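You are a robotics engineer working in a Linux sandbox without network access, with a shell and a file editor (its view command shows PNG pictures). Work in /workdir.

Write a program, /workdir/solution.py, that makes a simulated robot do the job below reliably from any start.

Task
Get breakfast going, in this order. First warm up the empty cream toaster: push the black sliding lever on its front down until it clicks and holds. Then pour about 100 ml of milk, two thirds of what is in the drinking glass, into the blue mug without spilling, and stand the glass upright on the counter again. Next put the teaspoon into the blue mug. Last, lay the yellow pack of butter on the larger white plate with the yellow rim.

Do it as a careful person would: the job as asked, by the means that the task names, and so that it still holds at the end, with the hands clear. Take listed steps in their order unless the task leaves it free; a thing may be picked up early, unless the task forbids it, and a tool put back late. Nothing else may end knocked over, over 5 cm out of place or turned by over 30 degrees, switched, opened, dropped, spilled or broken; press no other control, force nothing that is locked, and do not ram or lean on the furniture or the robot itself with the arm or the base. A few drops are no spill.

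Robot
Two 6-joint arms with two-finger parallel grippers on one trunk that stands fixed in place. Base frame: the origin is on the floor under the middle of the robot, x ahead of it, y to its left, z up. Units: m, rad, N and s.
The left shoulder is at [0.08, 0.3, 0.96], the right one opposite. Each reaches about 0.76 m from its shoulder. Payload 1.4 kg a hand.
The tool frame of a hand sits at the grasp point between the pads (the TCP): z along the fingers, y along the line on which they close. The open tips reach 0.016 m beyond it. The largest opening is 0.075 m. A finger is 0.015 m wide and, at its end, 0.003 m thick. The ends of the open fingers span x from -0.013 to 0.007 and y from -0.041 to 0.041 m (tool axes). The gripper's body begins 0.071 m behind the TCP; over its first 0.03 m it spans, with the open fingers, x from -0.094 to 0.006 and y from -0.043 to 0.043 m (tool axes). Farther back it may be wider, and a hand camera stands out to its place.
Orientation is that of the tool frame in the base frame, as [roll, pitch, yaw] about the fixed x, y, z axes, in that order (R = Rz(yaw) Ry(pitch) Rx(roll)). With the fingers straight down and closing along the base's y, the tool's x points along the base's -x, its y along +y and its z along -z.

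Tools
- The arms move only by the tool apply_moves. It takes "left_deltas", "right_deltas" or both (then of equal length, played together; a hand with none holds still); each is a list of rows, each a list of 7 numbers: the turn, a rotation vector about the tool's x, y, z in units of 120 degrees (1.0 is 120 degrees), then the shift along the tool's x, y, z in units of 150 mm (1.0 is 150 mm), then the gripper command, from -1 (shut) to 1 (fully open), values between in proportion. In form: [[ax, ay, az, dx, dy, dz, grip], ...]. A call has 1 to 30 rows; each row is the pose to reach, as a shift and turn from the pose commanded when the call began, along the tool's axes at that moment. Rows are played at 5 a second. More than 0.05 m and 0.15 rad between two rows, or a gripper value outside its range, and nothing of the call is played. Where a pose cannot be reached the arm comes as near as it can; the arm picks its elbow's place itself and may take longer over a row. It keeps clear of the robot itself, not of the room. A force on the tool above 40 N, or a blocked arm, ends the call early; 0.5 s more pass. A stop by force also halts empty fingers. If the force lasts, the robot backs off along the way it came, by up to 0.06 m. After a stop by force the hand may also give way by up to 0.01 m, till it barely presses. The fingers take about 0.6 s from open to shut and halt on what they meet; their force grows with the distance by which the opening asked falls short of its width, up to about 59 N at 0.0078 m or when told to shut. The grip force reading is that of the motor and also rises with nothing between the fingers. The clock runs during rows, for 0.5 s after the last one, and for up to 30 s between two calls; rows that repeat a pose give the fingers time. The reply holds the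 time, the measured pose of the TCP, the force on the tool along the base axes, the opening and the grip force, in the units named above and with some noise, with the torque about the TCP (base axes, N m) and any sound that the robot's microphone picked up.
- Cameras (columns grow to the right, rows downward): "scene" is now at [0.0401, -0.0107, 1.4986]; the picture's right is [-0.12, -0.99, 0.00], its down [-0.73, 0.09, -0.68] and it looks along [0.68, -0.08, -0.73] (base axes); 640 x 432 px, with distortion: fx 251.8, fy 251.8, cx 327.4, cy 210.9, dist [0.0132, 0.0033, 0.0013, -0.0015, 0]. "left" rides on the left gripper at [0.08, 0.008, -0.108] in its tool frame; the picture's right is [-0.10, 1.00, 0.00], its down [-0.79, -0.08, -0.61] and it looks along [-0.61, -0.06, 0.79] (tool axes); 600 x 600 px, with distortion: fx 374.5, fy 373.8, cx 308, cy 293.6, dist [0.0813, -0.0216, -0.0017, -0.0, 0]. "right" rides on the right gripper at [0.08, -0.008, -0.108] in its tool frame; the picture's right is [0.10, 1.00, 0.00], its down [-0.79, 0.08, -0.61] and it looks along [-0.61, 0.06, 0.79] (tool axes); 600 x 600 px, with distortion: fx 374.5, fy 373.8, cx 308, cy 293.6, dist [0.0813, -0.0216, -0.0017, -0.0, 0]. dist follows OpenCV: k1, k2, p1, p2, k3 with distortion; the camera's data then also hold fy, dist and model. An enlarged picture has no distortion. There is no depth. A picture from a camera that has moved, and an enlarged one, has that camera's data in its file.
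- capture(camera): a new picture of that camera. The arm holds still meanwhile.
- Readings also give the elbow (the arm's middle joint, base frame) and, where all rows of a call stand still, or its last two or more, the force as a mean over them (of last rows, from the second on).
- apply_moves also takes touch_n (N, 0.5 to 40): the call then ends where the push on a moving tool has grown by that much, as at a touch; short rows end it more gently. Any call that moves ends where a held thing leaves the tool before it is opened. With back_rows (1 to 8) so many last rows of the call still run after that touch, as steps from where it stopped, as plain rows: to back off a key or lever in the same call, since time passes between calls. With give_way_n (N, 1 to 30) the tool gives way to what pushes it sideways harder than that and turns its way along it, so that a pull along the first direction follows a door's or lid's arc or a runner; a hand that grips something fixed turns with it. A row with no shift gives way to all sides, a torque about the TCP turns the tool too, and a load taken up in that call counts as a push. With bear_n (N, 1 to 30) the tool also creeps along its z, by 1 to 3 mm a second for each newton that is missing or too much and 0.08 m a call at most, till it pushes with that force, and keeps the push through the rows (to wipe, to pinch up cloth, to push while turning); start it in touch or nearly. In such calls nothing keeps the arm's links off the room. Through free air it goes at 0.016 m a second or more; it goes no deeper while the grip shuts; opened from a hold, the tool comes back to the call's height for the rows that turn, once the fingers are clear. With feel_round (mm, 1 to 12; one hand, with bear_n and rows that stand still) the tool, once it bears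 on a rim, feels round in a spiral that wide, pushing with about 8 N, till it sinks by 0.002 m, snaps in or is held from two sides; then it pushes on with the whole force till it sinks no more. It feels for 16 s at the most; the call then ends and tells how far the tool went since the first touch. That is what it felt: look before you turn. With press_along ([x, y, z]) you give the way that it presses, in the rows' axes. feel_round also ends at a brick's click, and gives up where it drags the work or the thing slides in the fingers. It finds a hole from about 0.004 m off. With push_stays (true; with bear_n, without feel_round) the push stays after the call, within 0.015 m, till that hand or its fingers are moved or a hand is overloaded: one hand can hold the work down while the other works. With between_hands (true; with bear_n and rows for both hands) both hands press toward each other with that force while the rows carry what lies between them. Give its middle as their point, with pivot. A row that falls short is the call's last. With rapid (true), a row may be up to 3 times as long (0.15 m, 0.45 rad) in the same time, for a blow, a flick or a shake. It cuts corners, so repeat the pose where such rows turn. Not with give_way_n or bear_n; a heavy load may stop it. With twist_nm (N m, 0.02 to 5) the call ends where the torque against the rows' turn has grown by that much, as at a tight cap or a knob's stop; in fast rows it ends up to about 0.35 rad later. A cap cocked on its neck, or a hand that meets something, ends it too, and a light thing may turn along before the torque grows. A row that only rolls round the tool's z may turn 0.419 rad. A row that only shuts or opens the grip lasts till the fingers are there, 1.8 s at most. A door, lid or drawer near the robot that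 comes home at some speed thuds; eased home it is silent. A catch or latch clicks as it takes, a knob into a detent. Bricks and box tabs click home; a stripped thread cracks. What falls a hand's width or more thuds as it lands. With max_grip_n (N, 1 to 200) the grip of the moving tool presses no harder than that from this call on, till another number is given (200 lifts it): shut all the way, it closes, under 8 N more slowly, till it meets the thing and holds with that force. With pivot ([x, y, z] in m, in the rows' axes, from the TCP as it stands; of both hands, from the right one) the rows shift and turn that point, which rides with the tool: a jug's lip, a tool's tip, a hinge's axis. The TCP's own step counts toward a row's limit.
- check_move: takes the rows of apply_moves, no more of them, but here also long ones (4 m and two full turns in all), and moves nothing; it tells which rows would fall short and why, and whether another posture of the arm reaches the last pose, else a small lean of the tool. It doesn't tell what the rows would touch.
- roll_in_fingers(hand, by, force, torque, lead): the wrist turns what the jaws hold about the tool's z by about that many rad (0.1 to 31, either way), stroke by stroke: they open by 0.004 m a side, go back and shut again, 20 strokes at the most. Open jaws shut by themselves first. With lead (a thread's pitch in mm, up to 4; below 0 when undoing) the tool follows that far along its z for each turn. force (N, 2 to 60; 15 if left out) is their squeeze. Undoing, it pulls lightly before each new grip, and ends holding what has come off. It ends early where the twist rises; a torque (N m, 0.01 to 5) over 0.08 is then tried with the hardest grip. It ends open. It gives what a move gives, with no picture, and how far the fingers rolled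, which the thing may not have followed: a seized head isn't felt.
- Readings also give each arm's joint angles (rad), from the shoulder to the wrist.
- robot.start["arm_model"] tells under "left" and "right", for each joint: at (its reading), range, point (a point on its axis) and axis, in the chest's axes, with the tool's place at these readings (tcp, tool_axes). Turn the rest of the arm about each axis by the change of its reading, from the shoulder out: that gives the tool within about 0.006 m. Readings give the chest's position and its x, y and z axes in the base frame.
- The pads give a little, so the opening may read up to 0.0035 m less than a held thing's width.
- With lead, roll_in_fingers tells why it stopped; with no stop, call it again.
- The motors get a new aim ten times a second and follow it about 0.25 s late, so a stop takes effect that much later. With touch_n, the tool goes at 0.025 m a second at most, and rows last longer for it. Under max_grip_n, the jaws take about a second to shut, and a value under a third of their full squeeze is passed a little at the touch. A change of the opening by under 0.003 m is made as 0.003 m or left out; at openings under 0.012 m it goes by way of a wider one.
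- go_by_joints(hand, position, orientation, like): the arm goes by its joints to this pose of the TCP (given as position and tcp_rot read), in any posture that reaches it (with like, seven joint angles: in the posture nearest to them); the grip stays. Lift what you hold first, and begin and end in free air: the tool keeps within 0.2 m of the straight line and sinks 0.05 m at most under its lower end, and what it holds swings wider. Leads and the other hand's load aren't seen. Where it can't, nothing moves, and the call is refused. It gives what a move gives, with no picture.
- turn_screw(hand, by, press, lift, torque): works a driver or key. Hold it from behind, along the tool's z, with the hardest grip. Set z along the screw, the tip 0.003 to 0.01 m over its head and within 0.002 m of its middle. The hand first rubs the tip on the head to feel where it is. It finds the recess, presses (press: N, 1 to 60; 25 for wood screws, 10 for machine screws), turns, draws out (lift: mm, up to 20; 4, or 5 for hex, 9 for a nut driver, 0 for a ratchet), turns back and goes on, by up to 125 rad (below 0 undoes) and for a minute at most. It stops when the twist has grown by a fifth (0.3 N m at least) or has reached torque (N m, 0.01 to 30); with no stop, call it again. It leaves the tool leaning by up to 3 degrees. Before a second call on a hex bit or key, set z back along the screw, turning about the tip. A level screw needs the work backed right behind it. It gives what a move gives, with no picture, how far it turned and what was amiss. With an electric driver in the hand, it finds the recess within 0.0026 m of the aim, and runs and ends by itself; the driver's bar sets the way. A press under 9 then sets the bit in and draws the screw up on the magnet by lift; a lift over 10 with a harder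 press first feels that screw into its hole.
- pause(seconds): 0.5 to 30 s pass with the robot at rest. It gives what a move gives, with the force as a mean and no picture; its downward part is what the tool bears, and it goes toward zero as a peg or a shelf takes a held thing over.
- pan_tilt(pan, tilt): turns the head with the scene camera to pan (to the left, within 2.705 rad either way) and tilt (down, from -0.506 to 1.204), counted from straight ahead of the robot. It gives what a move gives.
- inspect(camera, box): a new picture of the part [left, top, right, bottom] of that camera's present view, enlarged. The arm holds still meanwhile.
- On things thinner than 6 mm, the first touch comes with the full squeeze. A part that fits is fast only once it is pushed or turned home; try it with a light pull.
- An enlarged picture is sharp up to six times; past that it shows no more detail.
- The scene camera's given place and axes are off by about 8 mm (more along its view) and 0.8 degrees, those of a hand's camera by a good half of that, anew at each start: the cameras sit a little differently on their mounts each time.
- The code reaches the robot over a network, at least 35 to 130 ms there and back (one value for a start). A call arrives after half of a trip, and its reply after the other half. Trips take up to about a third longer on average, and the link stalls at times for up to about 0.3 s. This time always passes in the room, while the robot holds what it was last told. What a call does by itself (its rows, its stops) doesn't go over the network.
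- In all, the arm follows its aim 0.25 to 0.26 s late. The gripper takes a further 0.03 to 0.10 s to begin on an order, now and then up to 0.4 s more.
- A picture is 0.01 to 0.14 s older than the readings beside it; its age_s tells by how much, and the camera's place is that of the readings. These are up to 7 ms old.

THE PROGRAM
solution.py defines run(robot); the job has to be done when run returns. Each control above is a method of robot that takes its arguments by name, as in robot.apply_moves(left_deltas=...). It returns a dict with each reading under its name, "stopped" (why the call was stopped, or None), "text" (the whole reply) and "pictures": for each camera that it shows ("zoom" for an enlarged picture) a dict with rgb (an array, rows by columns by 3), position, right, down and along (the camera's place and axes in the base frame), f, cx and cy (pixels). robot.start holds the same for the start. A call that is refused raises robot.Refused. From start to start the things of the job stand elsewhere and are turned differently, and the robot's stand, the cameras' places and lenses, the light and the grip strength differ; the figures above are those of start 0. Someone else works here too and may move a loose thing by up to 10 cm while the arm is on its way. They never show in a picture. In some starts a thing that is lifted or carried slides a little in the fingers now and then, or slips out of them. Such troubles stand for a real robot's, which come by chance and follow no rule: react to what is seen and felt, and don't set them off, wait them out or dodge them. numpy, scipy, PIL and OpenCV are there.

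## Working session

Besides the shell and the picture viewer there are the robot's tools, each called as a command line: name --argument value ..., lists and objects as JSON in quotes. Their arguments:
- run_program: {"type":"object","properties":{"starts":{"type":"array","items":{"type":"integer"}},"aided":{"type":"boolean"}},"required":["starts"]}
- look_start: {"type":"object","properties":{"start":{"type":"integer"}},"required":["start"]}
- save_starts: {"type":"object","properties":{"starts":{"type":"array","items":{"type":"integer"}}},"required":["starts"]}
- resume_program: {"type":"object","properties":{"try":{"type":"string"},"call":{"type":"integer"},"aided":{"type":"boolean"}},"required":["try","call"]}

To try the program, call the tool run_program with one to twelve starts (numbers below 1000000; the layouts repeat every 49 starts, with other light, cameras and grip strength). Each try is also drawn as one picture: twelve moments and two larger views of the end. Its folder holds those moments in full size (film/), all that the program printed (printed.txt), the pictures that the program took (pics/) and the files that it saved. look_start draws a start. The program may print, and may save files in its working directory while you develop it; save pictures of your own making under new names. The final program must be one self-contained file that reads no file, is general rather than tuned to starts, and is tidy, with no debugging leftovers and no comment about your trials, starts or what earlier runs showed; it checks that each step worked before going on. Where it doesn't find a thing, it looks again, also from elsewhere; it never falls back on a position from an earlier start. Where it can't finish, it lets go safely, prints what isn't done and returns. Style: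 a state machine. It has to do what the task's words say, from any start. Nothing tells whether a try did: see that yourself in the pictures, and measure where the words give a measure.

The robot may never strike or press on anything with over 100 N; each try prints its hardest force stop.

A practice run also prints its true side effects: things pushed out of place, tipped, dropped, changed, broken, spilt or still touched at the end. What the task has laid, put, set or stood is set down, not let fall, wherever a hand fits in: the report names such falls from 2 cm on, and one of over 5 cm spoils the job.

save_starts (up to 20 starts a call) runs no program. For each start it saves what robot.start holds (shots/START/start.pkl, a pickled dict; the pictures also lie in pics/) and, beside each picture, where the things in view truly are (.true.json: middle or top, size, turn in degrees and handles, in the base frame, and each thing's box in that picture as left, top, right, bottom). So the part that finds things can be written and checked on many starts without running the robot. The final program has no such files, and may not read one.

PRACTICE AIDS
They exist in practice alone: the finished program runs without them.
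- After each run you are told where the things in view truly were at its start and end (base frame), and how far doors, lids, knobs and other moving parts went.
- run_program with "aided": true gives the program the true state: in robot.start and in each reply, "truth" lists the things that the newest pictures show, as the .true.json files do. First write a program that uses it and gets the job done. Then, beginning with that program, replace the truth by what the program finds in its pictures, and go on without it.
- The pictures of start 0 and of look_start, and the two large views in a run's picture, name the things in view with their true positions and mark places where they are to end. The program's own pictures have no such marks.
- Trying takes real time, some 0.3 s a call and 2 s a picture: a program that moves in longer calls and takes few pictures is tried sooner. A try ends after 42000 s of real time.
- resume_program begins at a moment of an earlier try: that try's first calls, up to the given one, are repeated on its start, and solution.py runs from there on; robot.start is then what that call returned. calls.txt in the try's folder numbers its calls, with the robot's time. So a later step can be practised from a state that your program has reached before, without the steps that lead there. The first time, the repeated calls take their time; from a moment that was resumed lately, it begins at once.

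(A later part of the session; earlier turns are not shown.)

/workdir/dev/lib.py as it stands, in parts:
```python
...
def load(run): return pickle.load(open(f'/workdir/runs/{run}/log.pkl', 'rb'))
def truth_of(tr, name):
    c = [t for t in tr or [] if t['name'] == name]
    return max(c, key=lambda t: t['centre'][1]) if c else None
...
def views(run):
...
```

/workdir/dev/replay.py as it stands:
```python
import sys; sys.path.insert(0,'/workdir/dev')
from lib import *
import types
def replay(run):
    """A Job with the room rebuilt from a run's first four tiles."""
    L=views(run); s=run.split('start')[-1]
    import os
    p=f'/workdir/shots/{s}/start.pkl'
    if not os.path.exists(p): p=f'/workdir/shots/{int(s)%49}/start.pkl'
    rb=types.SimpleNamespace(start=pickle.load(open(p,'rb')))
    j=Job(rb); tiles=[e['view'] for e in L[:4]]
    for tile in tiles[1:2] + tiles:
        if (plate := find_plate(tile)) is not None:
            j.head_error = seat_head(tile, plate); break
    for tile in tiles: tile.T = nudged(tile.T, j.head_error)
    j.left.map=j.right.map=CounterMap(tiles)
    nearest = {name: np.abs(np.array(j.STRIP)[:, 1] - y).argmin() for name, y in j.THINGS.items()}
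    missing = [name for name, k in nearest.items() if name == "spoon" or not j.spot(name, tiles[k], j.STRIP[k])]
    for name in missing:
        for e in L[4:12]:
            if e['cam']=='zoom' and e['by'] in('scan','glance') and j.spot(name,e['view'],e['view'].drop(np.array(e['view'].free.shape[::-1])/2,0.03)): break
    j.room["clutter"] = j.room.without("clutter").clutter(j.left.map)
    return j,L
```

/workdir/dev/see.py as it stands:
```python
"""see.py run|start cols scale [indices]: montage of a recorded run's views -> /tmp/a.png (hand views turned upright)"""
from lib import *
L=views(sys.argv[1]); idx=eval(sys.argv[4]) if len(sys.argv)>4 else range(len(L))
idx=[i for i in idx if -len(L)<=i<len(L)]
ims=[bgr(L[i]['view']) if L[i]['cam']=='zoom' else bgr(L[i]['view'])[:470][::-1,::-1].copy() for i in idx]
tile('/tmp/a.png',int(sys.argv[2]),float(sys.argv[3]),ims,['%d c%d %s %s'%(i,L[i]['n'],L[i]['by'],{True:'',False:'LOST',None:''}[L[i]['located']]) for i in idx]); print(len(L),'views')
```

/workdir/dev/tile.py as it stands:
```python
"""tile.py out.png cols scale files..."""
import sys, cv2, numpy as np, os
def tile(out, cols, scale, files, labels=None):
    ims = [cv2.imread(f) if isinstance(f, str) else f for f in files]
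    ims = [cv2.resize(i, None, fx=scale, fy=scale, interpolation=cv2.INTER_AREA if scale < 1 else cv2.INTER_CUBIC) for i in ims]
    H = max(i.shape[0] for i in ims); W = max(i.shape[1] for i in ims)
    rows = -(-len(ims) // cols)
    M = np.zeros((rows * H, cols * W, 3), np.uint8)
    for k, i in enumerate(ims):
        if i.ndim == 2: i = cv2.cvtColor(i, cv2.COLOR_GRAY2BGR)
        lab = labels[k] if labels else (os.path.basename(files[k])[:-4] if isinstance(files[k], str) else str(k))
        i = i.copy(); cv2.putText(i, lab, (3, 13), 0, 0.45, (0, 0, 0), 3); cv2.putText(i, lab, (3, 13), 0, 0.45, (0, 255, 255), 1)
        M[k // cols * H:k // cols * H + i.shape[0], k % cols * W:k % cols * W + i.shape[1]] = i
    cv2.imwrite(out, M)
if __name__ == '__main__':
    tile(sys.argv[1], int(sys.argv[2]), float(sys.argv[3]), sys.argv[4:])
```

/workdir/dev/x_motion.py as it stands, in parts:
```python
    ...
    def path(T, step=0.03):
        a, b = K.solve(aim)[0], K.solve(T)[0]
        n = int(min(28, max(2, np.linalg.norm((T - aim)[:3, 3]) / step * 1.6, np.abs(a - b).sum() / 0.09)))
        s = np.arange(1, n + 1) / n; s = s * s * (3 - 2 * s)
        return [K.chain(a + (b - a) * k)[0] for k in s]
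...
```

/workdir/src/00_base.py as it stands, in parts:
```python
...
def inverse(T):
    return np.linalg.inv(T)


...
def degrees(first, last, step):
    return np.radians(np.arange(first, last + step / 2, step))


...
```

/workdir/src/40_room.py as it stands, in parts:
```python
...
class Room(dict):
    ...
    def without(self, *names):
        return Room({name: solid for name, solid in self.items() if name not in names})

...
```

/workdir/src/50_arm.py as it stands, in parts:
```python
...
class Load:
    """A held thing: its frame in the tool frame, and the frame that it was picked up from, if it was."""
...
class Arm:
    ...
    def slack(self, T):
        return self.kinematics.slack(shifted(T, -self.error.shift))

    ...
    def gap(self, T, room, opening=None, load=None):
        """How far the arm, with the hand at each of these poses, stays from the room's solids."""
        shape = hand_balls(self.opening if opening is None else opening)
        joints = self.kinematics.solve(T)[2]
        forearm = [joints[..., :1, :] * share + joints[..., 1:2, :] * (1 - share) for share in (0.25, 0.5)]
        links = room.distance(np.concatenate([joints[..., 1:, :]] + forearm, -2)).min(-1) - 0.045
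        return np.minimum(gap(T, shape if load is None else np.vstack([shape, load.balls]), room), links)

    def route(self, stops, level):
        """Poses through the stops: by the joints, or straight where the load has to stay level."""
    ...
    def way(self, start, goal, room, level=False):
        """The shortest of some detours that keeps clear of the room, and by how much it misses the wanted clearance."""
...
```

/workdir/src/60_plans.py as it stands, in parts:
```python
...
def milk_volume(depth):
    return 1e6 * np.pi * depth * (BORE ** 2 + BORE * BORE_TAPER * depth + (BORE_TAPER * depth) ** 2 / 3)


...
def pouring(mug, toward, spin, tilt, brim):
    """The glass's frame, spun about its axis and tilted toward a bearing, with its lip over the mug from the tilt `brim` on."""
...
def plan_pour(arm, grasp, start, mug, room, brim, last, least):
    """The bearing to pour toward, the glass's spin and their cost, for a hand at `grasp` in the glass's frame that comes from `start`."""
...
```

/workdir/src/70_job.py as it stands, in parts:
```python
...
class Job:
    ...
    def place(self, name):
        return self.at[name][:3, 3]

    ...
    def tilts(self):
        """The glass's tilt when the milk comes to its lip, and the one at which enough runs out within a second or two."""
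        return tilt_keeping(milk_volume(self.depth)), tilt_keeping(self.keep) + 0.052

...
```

View /tmp/a.png

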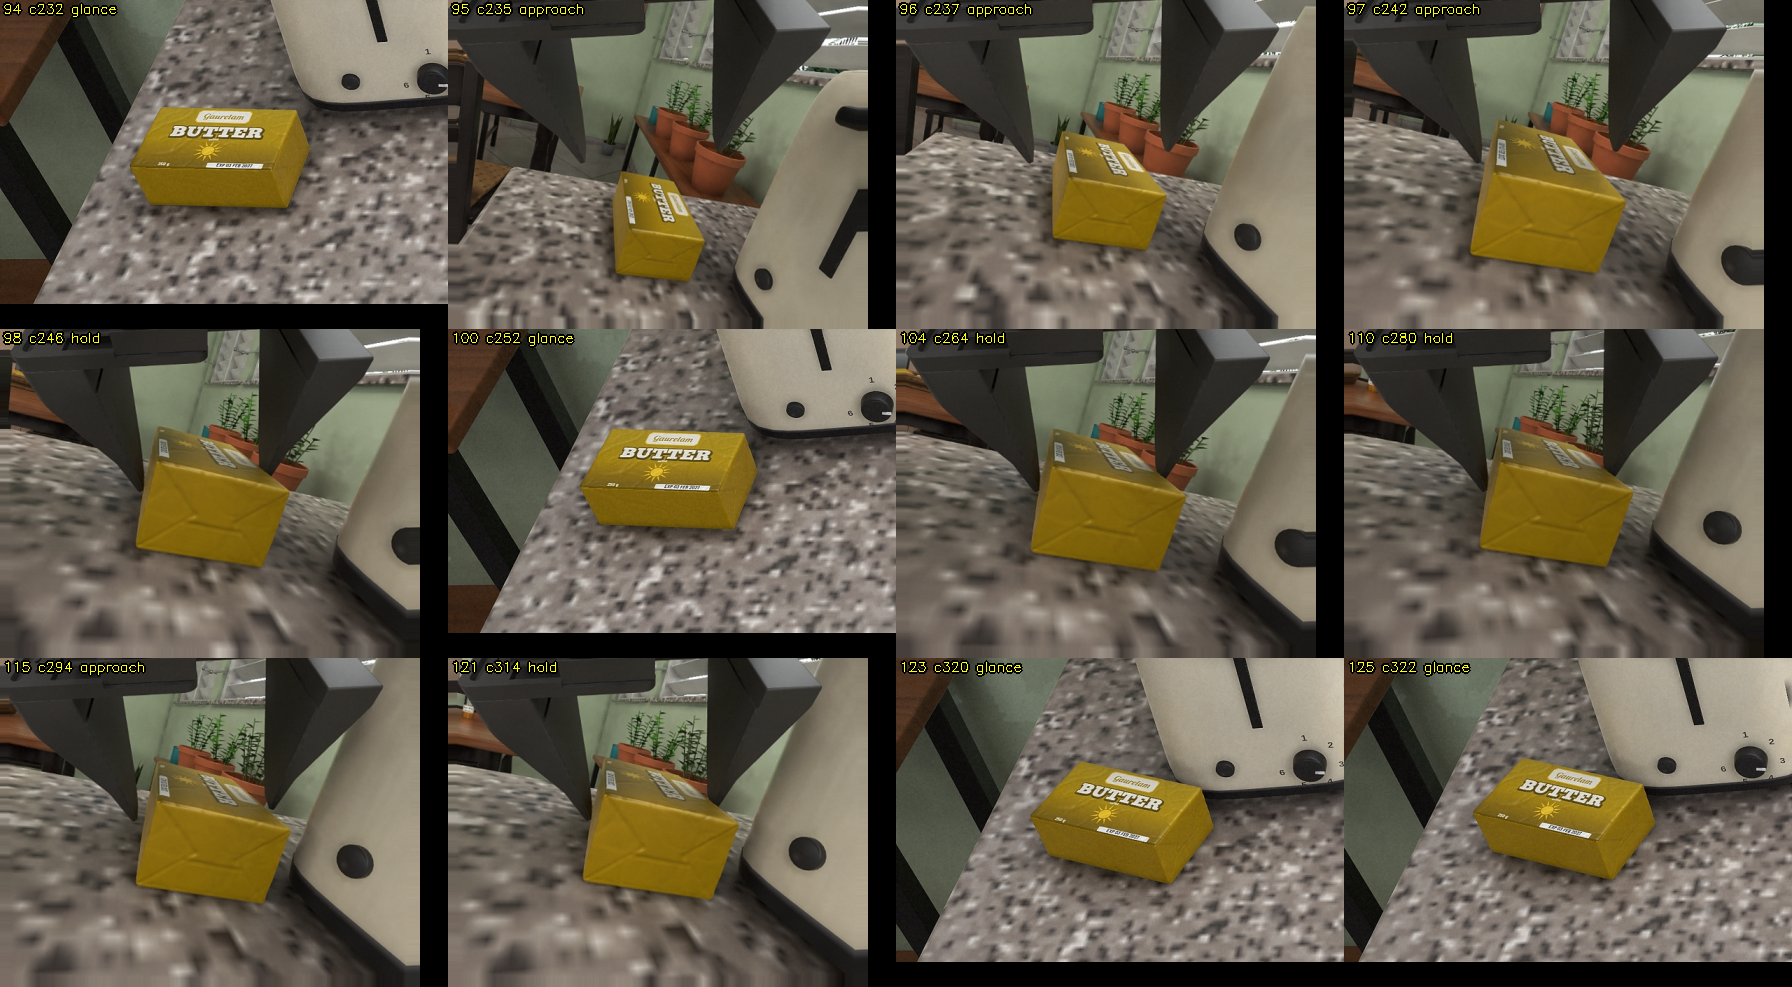

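```bash
cd /workdir && cat > /tmp/t60.py <<'EOF'
import sys; sys.path.insert(0,'/workdir/dev')
from lib import *
L=views('24'); C=pickle.load(open('runs/014_start24/calls.pkl','rb'))
for i in range(94,126):
    e=L[i]; t=truth_of(e['truth'],'butter pack')
    s='%d %s %s c%d'%(i,e['cam'],e['by'],e['n'])+(' B %s %.0f'%(np.round(t['centre'],3),t['yaw']) if t else '')
    if e['cam']!='zoom': s+=' tcp %s z %s y %s op %.1f'%(e['pose'][:3,3].round(3),e['pose'][:3,2].round(2),e['pose'][:3,1].round(2),1000*e['opening'])
    print(s)
n=L[98]['n']
for c in C[n-2:n+2]: print(c['n'],c['name'],c['text'][:900]); print()
EOF
python3 /tmp/t60.py
```

```text
94 zoom glance c232 B [0.644 0.349 0.91 ] -92
95 left approach c235 B [0.644 0.349 0.91 ] -92 tcp [0.584 0.278 1.009] z [ 0.34  0.59 -0.73] y [-0.93  0.12 -0.34] op 75.2
96 left approach c237 B [0.644 0.349 0.91 ] -92 tcp [0.607 0.307 0.956] z [ 0.34  0.6  -0.72] y [-0.94  0.12 -0.33] op 75.2
97 left approach c242 B [0.644 0.349 0.91 ] -92 tcp [0.623 0.341 0.941] z [ 0.36  0.61 -0.71] y [-0.92  0.12 -0.36] op 75.2
98 left hold c246 B [0.644 0.349 0.91 ] -93 tcp [0.625 0.34  0.924] z [ 0.34  0.6  -0.72] y [-0.93  0.12 -0.34] op 68.0
99 zoom glance c251 B [0.65  0.349 0.91 ] -93
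100 zoom glance c252 B [0.65  0.349 0.91 ] -93
101 left approach c254 B [0.65  0.349 0.91 ] -93 tcp [0.591 0.279 1.009] z [ 0.37  0.59 -0.72] y [-0.92  0.14 -0.36] op 74.8
102 left approach c256 B [0.65  0.349 0.91 ] -93 tcp [0.613 0.308 0.966] z [ 0.36  0.6  -0.71] y [-0.93  0.14 -0.35] op 74.8
103 left approach c261 B [0.65  0.349 0.91 ] -93 tcp [0.629 0.34  0.938] z [ 0.36  0.6  -0.72] y [-0.92  0.14 -0.35] op 74.8
104 left hold c264 B [0.65  0.349 0.91 ] -94 tcp [0.63  0.34  0.926] z [ 0.35  0.59 -0.72] y [-0.93  0.14 -0.34] op 68.4
105 zoom glance c269 B [0.655 0.344 0.91 ] -100
106 zoom glance c270 B [0.655 0.344 0.91 ] -100
107 left approach c272 B [0.655 0.344 0.91 ] -100 tcp [0.587 0.278 1.009] z [ 0.42  0.55 -0.72] y [-0.91  0.24 -0.35] op 74.4
108 left approach c274 B [0.655 0.344 0.91 ] -100 tcp [0.611 0.306 0.97 ] z [ 0.43  0.55 -0.71] y [-0.9   0.24 -0.35] op 74.4
109 left approach c277 B [0.655 0.344 0.91 ] -100 tcp [0.632 0.335 0.923] z [ 0.42  0.55 -0.72] y [-0.91  0.25 -0.34] op 74.4
110 left hold c280 B [0.656 0.344 0.91 ] -100 tcp [0.634 0.335 0.925] z [ 0.42  0.55 -0.72] y [-0.91  0.25 -0.34] op 68.4
111 zoom glance c285 B [0.666 0.341 0.91 ] -99
112 zoom glance c286 B [0.666 0.341 0.91 ] -99
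113 left approach c288 B [0.666 0.341 0.91 ] -99 tcp [0.599 0.276 1.01 ] z [ 0.42  0.55 -0.72] y [-0.91  0.23 -0.35] op 75.2
114 left approach c290 B [0.666 0.341 0.91 ] -99 tcp [0.624 0.303 0.972] z [ 0.43  0.56 -0.71] y [-0.9   0.23 -0.36] op 75.2
115 left approach c294 B [0.666 0.341 0.91 ] -99 tcp [0.643 0.333 0.928] z [ 0.41  0.56 -0.72] y [-0.91  0.23 -0.34] op 75.2
116 zoom glance c300 B [0.665 0.341 0.91 ] -101
117 zoom glance c301 B [0.665 0.341 0.91 ] -101
118 left approach c303 B [0.665 0.341 0.91 ] -101 tcp [0.597 0.276 1.013] z [ 0.43  0.55 -0.71] y [-0.9   0.25 -0.36] op 74.4
119 left approach c305 B [0.665 0.341 0.91 ] -101 tcp [0.621 0.303 0.974] z [ 0.44  0.54 -0.71] y [-0.9   0.26 -0.36] op 74.4
120 left approach c311 B [0.665 0.341 0.91 ] -101 tcp [0.64  0.334 0.931] z [ 0.43  0.54 -0.72] y [-0.9   0.26 -0.34] op 74.4
121 left hold c314 B [0.665 0.341 0.91 ] -101 tcp [0.643 0.334 0.925] z [ 0.43  0.54 -0.72] y [-0.9   0.26 -0.34] op 68.4
122 zoom glance c319 B [0.668 0.335 0.91 ] -107
123 zoom glance c320 B [0.668 0.335 0.91 ] -107
124 zoom glance c321 B [0.668 0.335 0.91 ] -107
125 zoom glance c322 B [0.668 0.335 0.91 ] -107
245 apply_moves time_s: 443.0
left_position: [0.6413, 0.3369, 0.9325]
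left_tcp_rot: [-2.62, 0.609, -1.356]
left_contact_force: [-3.1, -0.1, 0.2]
left_mean force: [-4.88, 0.24, -0.15]
left_moment: [0.03, 0.05, 0.07]
left_opening: 0.068
left_grip_force: 7.6
left_joint angles: [0.051, 0.899, 0.0, 0.841, 0.944, 2.227, 1.511]
left_elbow: [0.286, 0.288, 1.1242]
right_position: [0.2527, -0.5299, 1.0046]
right_tcp_rot: [3.098, 0.299, 2.154]
right_contact_force: [1.8, -1.2, -0.1]
right_mean force: [1.65, -1.72, 1.07]
right_moment: [-0.01, -0.09, 0.04]
right_opening: 0.0476
right_grip_force: 0.0
right_joint angles: [-0.895, -0.002, 0.0, 1.723, 1.121, 1.553, 0.089]
right_elbow: [0.072, -0.3149, 1.2239]
left joints allow a turn about the tool's z of: [0.524, -0.524]
chest position: [0.0, 0.0, 0.9599]
chest axes: [[1.0, 0.0, 0.0], [0.0, 1.0, 0.0], [0.0, 0.0, 1.0]]
head pan, tilt: [0.0, 0.82]

246 capture taken

247 apply_moves time_s: 445.8
left_position: [0.6379, 0.3368, 0.9448]
left_tcp_rot: [-2.634, 0.614, -1.37]
left_contact_force: [4.3, -1.7, 1.3]
left_moment: [-0.01, 0.03, 0.03]
left_opening: 0.054
left_grip_force: 0.0
left_joint angles: [0.051, 0.897, 0.0, 0.791, 1.004, 2.225, 1.504]
left_elbow: [0.2861, 0.288, 1.1249]
right_position: [0.2529, -0.5298, 1.0045]
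right_tcp_rot: [3.096, 0.298, 2.154]
right_contact_force: [-0.9, -0.6, -0.2]
right_moment: [0.01, 0.0, 0.0]
right_opening: 0.0476
right_grip_force: 0.1
right_joint angles: [-0.895, -0.002, 0.0, 1.723, 1.119, 1.553, 0.087]
right_elbow: [0.072, -0.3149, 1.2239]
left joints allow a turn about the tool's z of: [0.349, -0.524]
chest position: [0.0, 0.0, 0.9599]
chest axes: [[1.0, 0.0, 0.0], [0.0, 1.0, 0.0], [0.0, 0.0, 1.0]]
head pan, tilt: [0.0, 0.82]
stopped in row 8 (left hand): the held thing left the tool; the commanded pose is now the measured one

248 apply_moves time_s: 447.6
left_position: [0.6386, 0.3367, 0.9438]
left_tcp_rot: [-2.63, 0.616, -1.368]
left_contact_force: [5.1, -0.8, 1.5]
left_mean force: [6.06, -1.08, 1.81]
left_moment: [0.0, 0.09, 0.01]
left_opening: 0.0748
left_grip_force: 0.1
left_joint angles: [0.052, 0.897, 0.0, 0.796, 0.995, 2.227, 1.503]
left_elbow: [0.2861, 0.288, 1.1249]
right_position: [0.2529, -0.5298, 1.0045]
right_tcp_rot: [3.096, 0.298, 2.154]
right_contact_force: [0.9, 0.3, 0.6]
right_mean force: [0.24, -0.05, -0.05]
right_moment: [0.01, -0.01, -0.01]
right_opening: 0.0476
right_grip_force: 0.1
right_joint angles: [-0.895, -0.002, 0.0, 1.723, 1.121, 1.553, 0.087]
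right_elbow: [0.072, -0.3149, 1.2239]
left joints allow a turn about the tool's z of: [0.349, -0.524]
chest position: [0.0, 0.0, 0.9599]
chest axes: [[1.0, 0.0, 0.0], [0.0, 1.0, 0.0], [0.0, 0.0, 1.0]]
head pan, tilt: [0.0, 0.82]
```

```bash
cd /workdir; cat /tmp/t22.py; grep -o "butter [0-9.]*" runs/01*/printed.txt | head -30
```

```text
import sys; sys.path.insert(0,'/workdir/dev')
from world import *
ang=lambda T:'az %.0f dip %.0f'%(np.degrees(bearing(T[:3,2])),np.degrees(np.arcsin(-T[2,2])))
for s in eval(sys.argv[1]):
    w=world(s); a=w.left; room=w.room.without('spoon'); t0=time.time()
    B,c=plan_butter_grasp(a,w.butter,w.plate,room); o=[]
    if B is None:
        B,push=plan_turn(a,w.butter,w.plate,room); o.append('TURN %s'%(carry(B,TIP)-w.butter[:3,3]).round(3))
        for ang_ in (-0.6,-0.4,-0.2,0.2,0.4,0.6): o.append('%.1f'%plan_butter_grasp(a,nudged(w.butter,np.array([0.015,0,0,0,0,ang_])),w.plate,room)[1])
    P=pose((0.24, 0.52, 1.0), tool_axes(0.9, 1.3))
    G=a.stand_off(B,0.11); path,spare=a.way(P,G,room)
    o.append('| %.3f %.3f %.3f'%(a.slack(G),a.gap(G,room),spare))
    print(s,ang(B),'c %.1f'%c,*o,'%.0fs'%(time.time()-t0),flush=True)
runs/010_start0/printed.txt:butter 
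runs/011_start0/printed.txt:butter 
runs/012_start1/printed.txt:butter 0.0612
runs/012_start10/printed.txt:butter 0.0611
runs/012_start2/printed.txt:butter 0.0612
runs/012_start4/printed.txt:butter 
runs/012_start4/printed.txt:butter 
runs/012_start4/printed.txt:butter 
runs/012_start4/printed.txt:butter 
runs/012_start4/printed.txt:butter 
runs/012_start4/printed.txt:butter 
runs/012_start4/printed.txt:butter 
runs/012_start5/printed.txt:butter 0.0611
runs/012_start51/printed.txt:butter 0.0612
runs/012_start6/printed.txt:butter 
runs/012_start7/printed.txt:butter 
runs/013_start19/printed.txt:butter 
runs/013_start24/printed.txt:butter 
runs/014_start19/printed.txt:butter 
runs/014_start24/printed.txt:butter 68.0
runs/014_start24/printed.txt:butter 
runs/014_start24/printed.txt:butter 68.4
runs/014_start24/printed.txt:butter 
runs/014_start24/printed.txt:butter 68.4
runs/014_start24/printed.txt:butter 
runs/014_start24/printed.txt:butter 68.4
runs/014_start24/printed.txt:butter 
runs/014_start24/printed.txt:butter 
```

```bash
cd /workdir && sed -n 240,248p runs/014_start24/calls.txt | cut -c1-200; cat > solution.py <<'EOF'
import numpy as np
from scipy.spatial.transform import Rotation
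FORCE = 10
def run(robot):
    r = robot.apply_moves(left_deltas=[[0, 0, 0, 0, 0, 0, -1]] * 6, max_grip_n=FORCE)
    print(r["left_opening"], r["left_grip_force"])
    R = Rotation.from_euler("xyz", r["left_tcp_rot"]).as_matrix()
    up = R.T @ [0, 0, 1] / 0.15
    for sign in (1, -1):
        r = robot.apply_moves(left_deltas=[[0, 0, 0, *map(float, sign * up * h), -1] for h in np.linspace(0.004, 0.04, 10)])
        print(r["left_opening"], r["left_grip_force"], r["stopped"], r["left_position"])
        robot.capture(camera="left")
    robot.apply_moves(left_deltas=[[0, 0, 0, 0, 0, 0, 1]] * 4)
    robot.apply_moves(left_deltas=[[0, 0, 0, 0, 0, -float(d), 1] for d in np.linspace(0.05, 0.5, 10)])
EOF
```

```text
240 434.7 s apply_moves
241 438.1 s apply_moves
242 438.4 s capture
243 439.8 s apply_moves
244 440.8 s apply_moves
245 443.0 s apply_moves
246 443.4 s capture
247 445.8 s apply_moves
248 447.6 s apply_moves
```

resume_program --try "014_start24" --call 245 --aided true

```text
start 24: the program ran to its end; ended at 454 s after 7 calls; force stops 0; side effects: none; picture: runs/015_start24/film.png
truly, at the start (base frame, m): toaster lever middle [0.811, 0.248, 1.016], slid to -0.0 (shut 0.0, open 0.076); drinking glass middle [0.543, -0.25, 0.945], turned 103.0 degrees; enamel mug middle [0.662, -0.239, 0.93], turned 178.0 degrees; teaspoon middle [0.553, 0.242, 0.897], turned 72.0 degrees; butter pack middle [0.644, 0.349, 0.91], turned -92.0 degrees; plate middle [0.63, 0.03, 0.899], turned 0.0 degrees; toaster browning dial middle [0.705, 0.207, 0.928], turned to 100.0 degrees (shut 0.0, open 250.0); enamel mug middle [0.593, -0.574, 0.93], turned 160.0 degrees; tea drawer middle [0.731, -0.385, 0.724], slid to 0.0 (shut 0.0, open 0.359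); cutlery drawer middle [0.731, 0.158, 0.724], slid to 0.0 (shut 0.0, open 0.359); kettle switch middle [0.757, -0.113, 0.928], turned to 0.0 degrees (shut 0.0, open 14.0); coffee jug middle [0.792, -0.447, 0.996], turned 176.0 degrees
truly, at the end (base frame, m): toaster lever middle [0.811, 0.248, 1.016], slid to -0.0 (shut 0.0, open 0.076); drinking glass middle [0.541, -0.249, 0.945], turned 103.0 degrees; enamel mug middle [0.662, -0.239, 0.93], turned 179.0 degrees; butter pack middle [0.642, 0.349, 0.91], turned -98.0 degrees; plate middle [0.63, 0.03, 0.899], turned 0.0 degrees; toaster cancel button middle [0.703, 0.267, 0.928], slid to -0.0 (shut 0.0, open 0.002); toaster browning dial middle [0.705, 0.207, 0.928], turned to 100.0 degrees (shut 0.0, open 250.0); toaster middle [0.842, 0.251, 0.985], turned -84.0 degrees; cutlery drawer middle [0.731, 0.158, 0.724], slid to 0.0 (shut 0.0, open 0.359); enamel mug middle [0.593, -0.574, 0.93], turned 160.0 degrees; kettle switch middle [0.757, -0.113, 0.928], turned to 0.0 degrees (shut 0.0, open 14.0)
truly, parts that move: toaster lever slides from 0 (shut) to 76 (open) mm: -0 at the start, -0 to 75.8 on the way, -0 at the end; toaster browning dial turns from 0 (shut) to 250 (open) degrees: 100 at the start, 100 to 100 on the way, 100 at the end; tea drawer slides from 0 (shut) to 359 (open) mm: 0 at the start, 0 to 0 on the way, 0 at the end; cutlery drawer slides from 0 (shut) to 359 (open) mm: 0 at the start, 0 to 0 on the way, 0 at the end; kettle switch turns from 0 (shut) to 14 (open) degrees: 0 at the start, 0 to 0 on the way, 0 at the end; kettle lid turns from 0 (shut) to 82 (open) degrees: -0 at the start, -0 to -0 on the way, -0 at the end; coffee machine lid turns from 0 (shut) to 100 (open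) degrees: -0 at the start, -0 to -0 on the way, -0 at the end; toaster cancel button slides from 0 (shut) to 2 (open) mm: -0 at the start, -0 to -0 on the way, -0 at the end
0.068 8.0
0.0636 6.7 None [0.6364, 0.3356, 0.9563]
0.0632 9.2 None [0.6364, 0.3363, 0.9409]
```

```bash
cd /workdir && sed -i 's/^FORCE = 10/FORCE = 25/' solution.py && head -4 solution.py
```

```text
import numpy as np
from scipy.spatial.transform import Rotation
FORCE = 25
def run(robot):
```

resume_program --try "014_start24" --call 245 --aided true

```text
start 24: the program ran to its end; ended at 454 s after 7 calls; force stops 0; side effects: none; picture: runs/016_start24/film.png
truly, at the start (base frame, m): toaster lever middle [0.811, 0.248, 1.016], slid to -0.0 (shut 0.0, open 0.076); drinking glass middle [0.543, -0.25, 0.945], turned 103.0 degrees; enamel mug middle [0.662, -0.239, 0.93], turned 178.0 degrees; teaspoon middle [0.553, 0.242, 0.897], turned 72.0 degrees; butter pack middle [0.644, 0.349, 0.91], turned -92.0 degrees; plate middle [0.63, 0.03, 0.899], turned 0.0 degrees; toaster browning dial middle [0.705, 0.207, 0.928], turned to 100.0 degrees (shut 0.0, open 250.0); enamel mug middle [0.593, -0.574, 0.93], turned 160.0 degrees; tea drawer middle [0.731, -0.385, 0.724], slid to 0.0 (shut 0.0, open 0.359); cutlery drawer middle [0.731, 0.158, 0.724], slid to 0.0 (shut 0.0, open 0.359); kettle switch middle [0.757, -0.113, 0.928], turned to 0.0 degrees (shut 0.0, open 14.0); coffee jug middle [0.792, -0.447, 0.996], turned 176.0 degrees
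truly, at the end (base frame, m): toaster lever middle [0.811, 0.248, 1.016], slid to -0.0 (shut 0.0, open 0.076); drinking glass middle [0.541, -0.249, 0.945], turned 103.0 degrees; enamel mug middle [0.662, -0.239, 0.93], turned 179.0 degrees; butter pack middle [0.639, 0.35, 0.91], turned -97.0 degrees; plate middle [0.63, 0.03, 0.899], turned 0.0 degrees; toaster cancel button middle [0.703, 0.267, 0.928], slid to -0.0 (shut 0.0, open 0.002); toaster browning dial middle [0.705, 0.207, 0.928], turned to 100.0 degrees (shut 0.0, open 250.0); toaster middle [0.842, 0.251, 0.985], turned -84.0 degrees; cutlery drawer middle [0.731, 0.158, 0.724], slid to 0.0 (shut 0.0, open 0.359); enamel mug middle [0.593, -0.574, 0.93], turned 160.0 degrees; kettle switch middle [0.757, -0.113, 0.928], turned to 0.0 degrees (shut 0.0, open 14.0)
truly, parts that move: toaster lever slides from 0 (shut) to 76 (open) mm: -0 at the start, -0 to -0 on the way, -0 at the end; toaster browning dial turns from 0 (shut) to 250 (open) degrees: 100 at the start, 100 to 100 on the way, 100 at the end; tea drawer slides from 0 (shut) to 359 (open) mm: 0 at the start, 0 to 0 on the way, 0 at the end; cutlery drawer slides from 0 (shut) to 359 (open) mm: 0 at the start, 0 to 0 on the way, 0 at the end; kettle switch turns from 0 (shut) to 14 (open) degrees: 0 at the start, 0 to 0 on the way, 0 at the end; toaster cancel button slides from 0 (shut) to 2 (open) mm: -0 at the start, -0 to -0 on the way, -0 at the end
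0.0616 22.6
0.0596 22.1 None [0.6367, 0.336, 0.9573]
0.0596 21.1 None [0.6351, 0.3355, 0.9381]
```

```bash
cd /workdir && sed -i 's/^FORCE = 25/FORCE = 200/' solution.py
```

```text
(no output)
```

resume_program --try "014_start24" --call 245 --aided true

```text
start 24: the program ran to its end; ended at 454 s after 7 calls; force stops 0; side effects: butter block broken; picture: runs/017_start24/film.png
truly, at the start (base frame, m): toaster lever middle [0.811, 0.248, 1.016], slid to -0.0 (shut 0.0, open 0.076); drinking glass middle [0.543, -0.25, 0.945], turned 103.0 degrees; enamel mug middle [0.662, -0.239, 0.93], turned 178.0 degrees; teaspoon middle [0.553, 0.242, 0.897], turned 72.0 degrees; butter pack middle [0.644, 0.349, 0.91], turned -92.0 degrees; plate middle [0.63, 0.03, 0.899], turned 0.0 degrees; toaster browning dial middle [0.705, 0.207, 0.928], turned to 100.0 degrees (shut 0.0, open 250.0); enamel mug middle [0.593, -0.574, 0.93], turned 160.0 degrees; tea drawer middle [0.731, -0.385, 0.724], slid to 0.0 (shut 0.0, open 0.359); cutlery drawer middle [0.731, 0.158, 0.724], slid to 0.0 (shut 0.0, open 0.359); kettle switch middle [0.757, -0.113, 0.928], turned to 0.0 degrees (shut 0.0, open 14.0); coffee jug middle [0.792, -0.447, 0.996], turned 176.0 degrees
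truly, at the end (base frame, m): toaster lever middle [0.811, 0.248, 1.016], slid to -0.0 (shut 0.0, open 0.076); drinking glass middle [0.541, -0.249, 0.945], turned 103.0 degrees; enamel mug middle [0.662, -0.239, 0.93], turned 179.0 degrees; butter pack middle [0.65, 0.35, 0.91], turned -99.0 degrees; plate middle [0.63, 0.03, 0.899], turned 0.0 degrees; toaster cancel button middle [0.703, 0.267, 0.928], slid to -0.0 (shut 0.0, open 0.002); toaster browning dial middle [0.705, 0.207, 0.928], turned to 100.0 degrees (shut 0.0, open 250.0); toaster middle [0.842, 0.251, 0.985], turned -84.0 degrees; cutlery drawer middle [0.731, 0.158, 0.724], slid to 0.0 (shut 0.0, open 0.359); enamel mug middle [0.593, -0.574, 0.93], turned 160.0 degrees; kettle switch middle [0.757, -0.113, 0.928], turned to 0.0 degrees (shut 0.0, open 14.0)
truly, parts that move: toaster lever slides from 0 (shut) to 76 (open) mm: -0 at the start, -0 to -0 on the way, -0 at the end; toaster browning dial turns from 0 (shut) to 250 (open) degrees: 100 at the start, 100 to 100 on the way, 100 at the end; tea drawer slides from 0 (shut) to 359 (open) mm: 0 at the start, 0 to 0 on the way, 0 at the end; cutlery drawer slides from 0 (shut) to 359 (open) mm: 0 at the start, 0 to 0 on the way, 0 at the end; kettle switch turns from 0 (shut) to 14 (open) degrees: 0 at the start, 0 to 0 on the way, 0 at the end; toaster cancel button slides from 0 (shut) to 2 (open) mm: -0 at the start, -0 to -0 on the way, -0 at the end
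0.0396 44.3
0.0356 42.1 None [0.6371, 0.3361, 0.9572]
0.0356 41.9 None [0.6357, 0.3365, 0.9441]
```

```bash
cd /workdir && cat > /tmp/t61.py <<'EOF'
import sys; sys.path.insert(0,'/workdir/dev')
from replay import *
j,L=replay('014_start24')
arm=j.right; room=j.room.without('glass'); mug=j.place('mug')
j.keep=np.mean([milk_volume(j.depth) - 100, milk_volume(j.depth) / 3]); brim,last=j.tilts()
for i in (18,28,68):
    e=L[i]; arm.read=e['pose']; arm.opening=0.068; arm.load=Load('glass',e['load'],None)
    tw,sp,c=plan_pour(arm,inverse(e['load']),e['pose'],mug,room,brim,last,0.002)
    goal=pouring(mug,tw,sp,0,brim)@inverse(e['load'])
    path,spare=arm.way(e['pose'],goal,room,True)
    print(i,np.degrees([tw,sp]).round(),c,(e['pose']@e['load'])[:3,3],(goal@e['load'])[:3,3],mug,'spare',spare, 'slack',arm.slack(goal),'gaps',arm.gap(np.array([e['pose'],goal]),room,load=arm.load))
    if path is not None:
        print(np.int32(1000*arm.gap(path,room,load=arm.load)),np.int32(1000*arm.slack(path)))
    p=arm.route([e['pose'],goal],True); print(' direct',np.int32(1000*arm.gap(p,room,load=arm.load)),np.int32(1000*arm.slack(p)))
print(L[69]['pose'], (L[69]['pose']@L[69]['load'])[:3,3])
EOF
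python3 /tmp/t61.py; python3 dev/see.py 014_start24 4 0.7 "[18,68,69,70,71,72,76,77,86,87,90,92]"
```

```text
18 [-80.  48.] 0.5798691551430666 [ 0.5278 -0.2435  0.8946] [ 0.6603 -0.1424  0.92  ] [ 0.676 -0.231  0.89 ] spare -0.020694957715893275 slack 0.023471722192859534 gaps [0.0036 0.0119]
[  3  12  22  22  18  16  13  10   8  13  22  31  40  50  59  68  76  84  92 101 110 119 128 114 100  87  73  59  45  32  19   8  -2   0   6  11] [ 97 101 105 109 113 117 122 127 131 128 119 110 101  92  83  74  64  55  45  35  25  16   6  10  14  18  21  24  26  27  28  28  28  27  25  23]
 direct [  3   5   6   7   0  -6 -12 -18 -23 -28 -31 -33 -35 -26 -16  -7   2  11] [ 97 101 105 109 114 119 124 120 116 112 108  97  85  73  61  49  36  23]
28 [-80.  48.] 0.5938249339296815 [ 0.5268 -0.2432  0.895 ] [ 0.6603 -0.1424  0.92  ] [ 0.676 -0.231  0.89 ] spare -0.02065634447820219 slack 0.024286024253891536 gaps [0.0039 0.0119]
[  3  13  22  23  19  17  14  11   8  14  22  31  41  50  59  68  76  84  93 101 110 119 128 114 101  87  73  59  46  32  19   8  -2   0   6  11] [ 97 100 104 108 113 117 121 126 131 129 120 111 102  93  84  74  65  56  46  36  26  17   7  11  16  19  22  25  27  28  29  29  28  27  26  24]
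 direct [  3   5   6   8   1  -5 -12 -18 -23 -27 -31 -33 -35 -26 -16  -7   2  11] [ 97 100 105 109 113 118 124 120 116 112 107  98  86  74  62  50  37  24]
68 [ 90. -62.] 0.5842549218472677 [ 0.5259 -0.2422  0.897 ] [ 0.676 -0.321  0.92 ] [ 0.676 -0.231  0.89 ] spare 0.00011058506648202807 slack 0.034575154573459055 gaps [0.006  0.0143]
[ 6 14 22 30 38 46 47 49 50 48 41 35 28 24 23 22 24 28 30 27 26 22 19 16 15 14] [ 96  94  92  91  89  88  92  96 100 105 110 115 117 112 108 104  99  95  86  73  60  55  50  45  40  34]
 direct [ 6  7  9  8  1 -2 -2  0  0  5  7  5  4  5  7 10 14] [ 96 100 104 108 113 118 123 120 116 112 108  97  85  72  60  47  34]
[[-0.4127 -0.4972  0.7632  0.6737]
 [-0.2371  0.8677  0.437  -0.3226]
 [-0.8795 -0.0006 -0.476   0.9889]
 [ 0.      0.      0.      1.    ]] [ 0.6727 -0.3225  0.9209]
126 views
```

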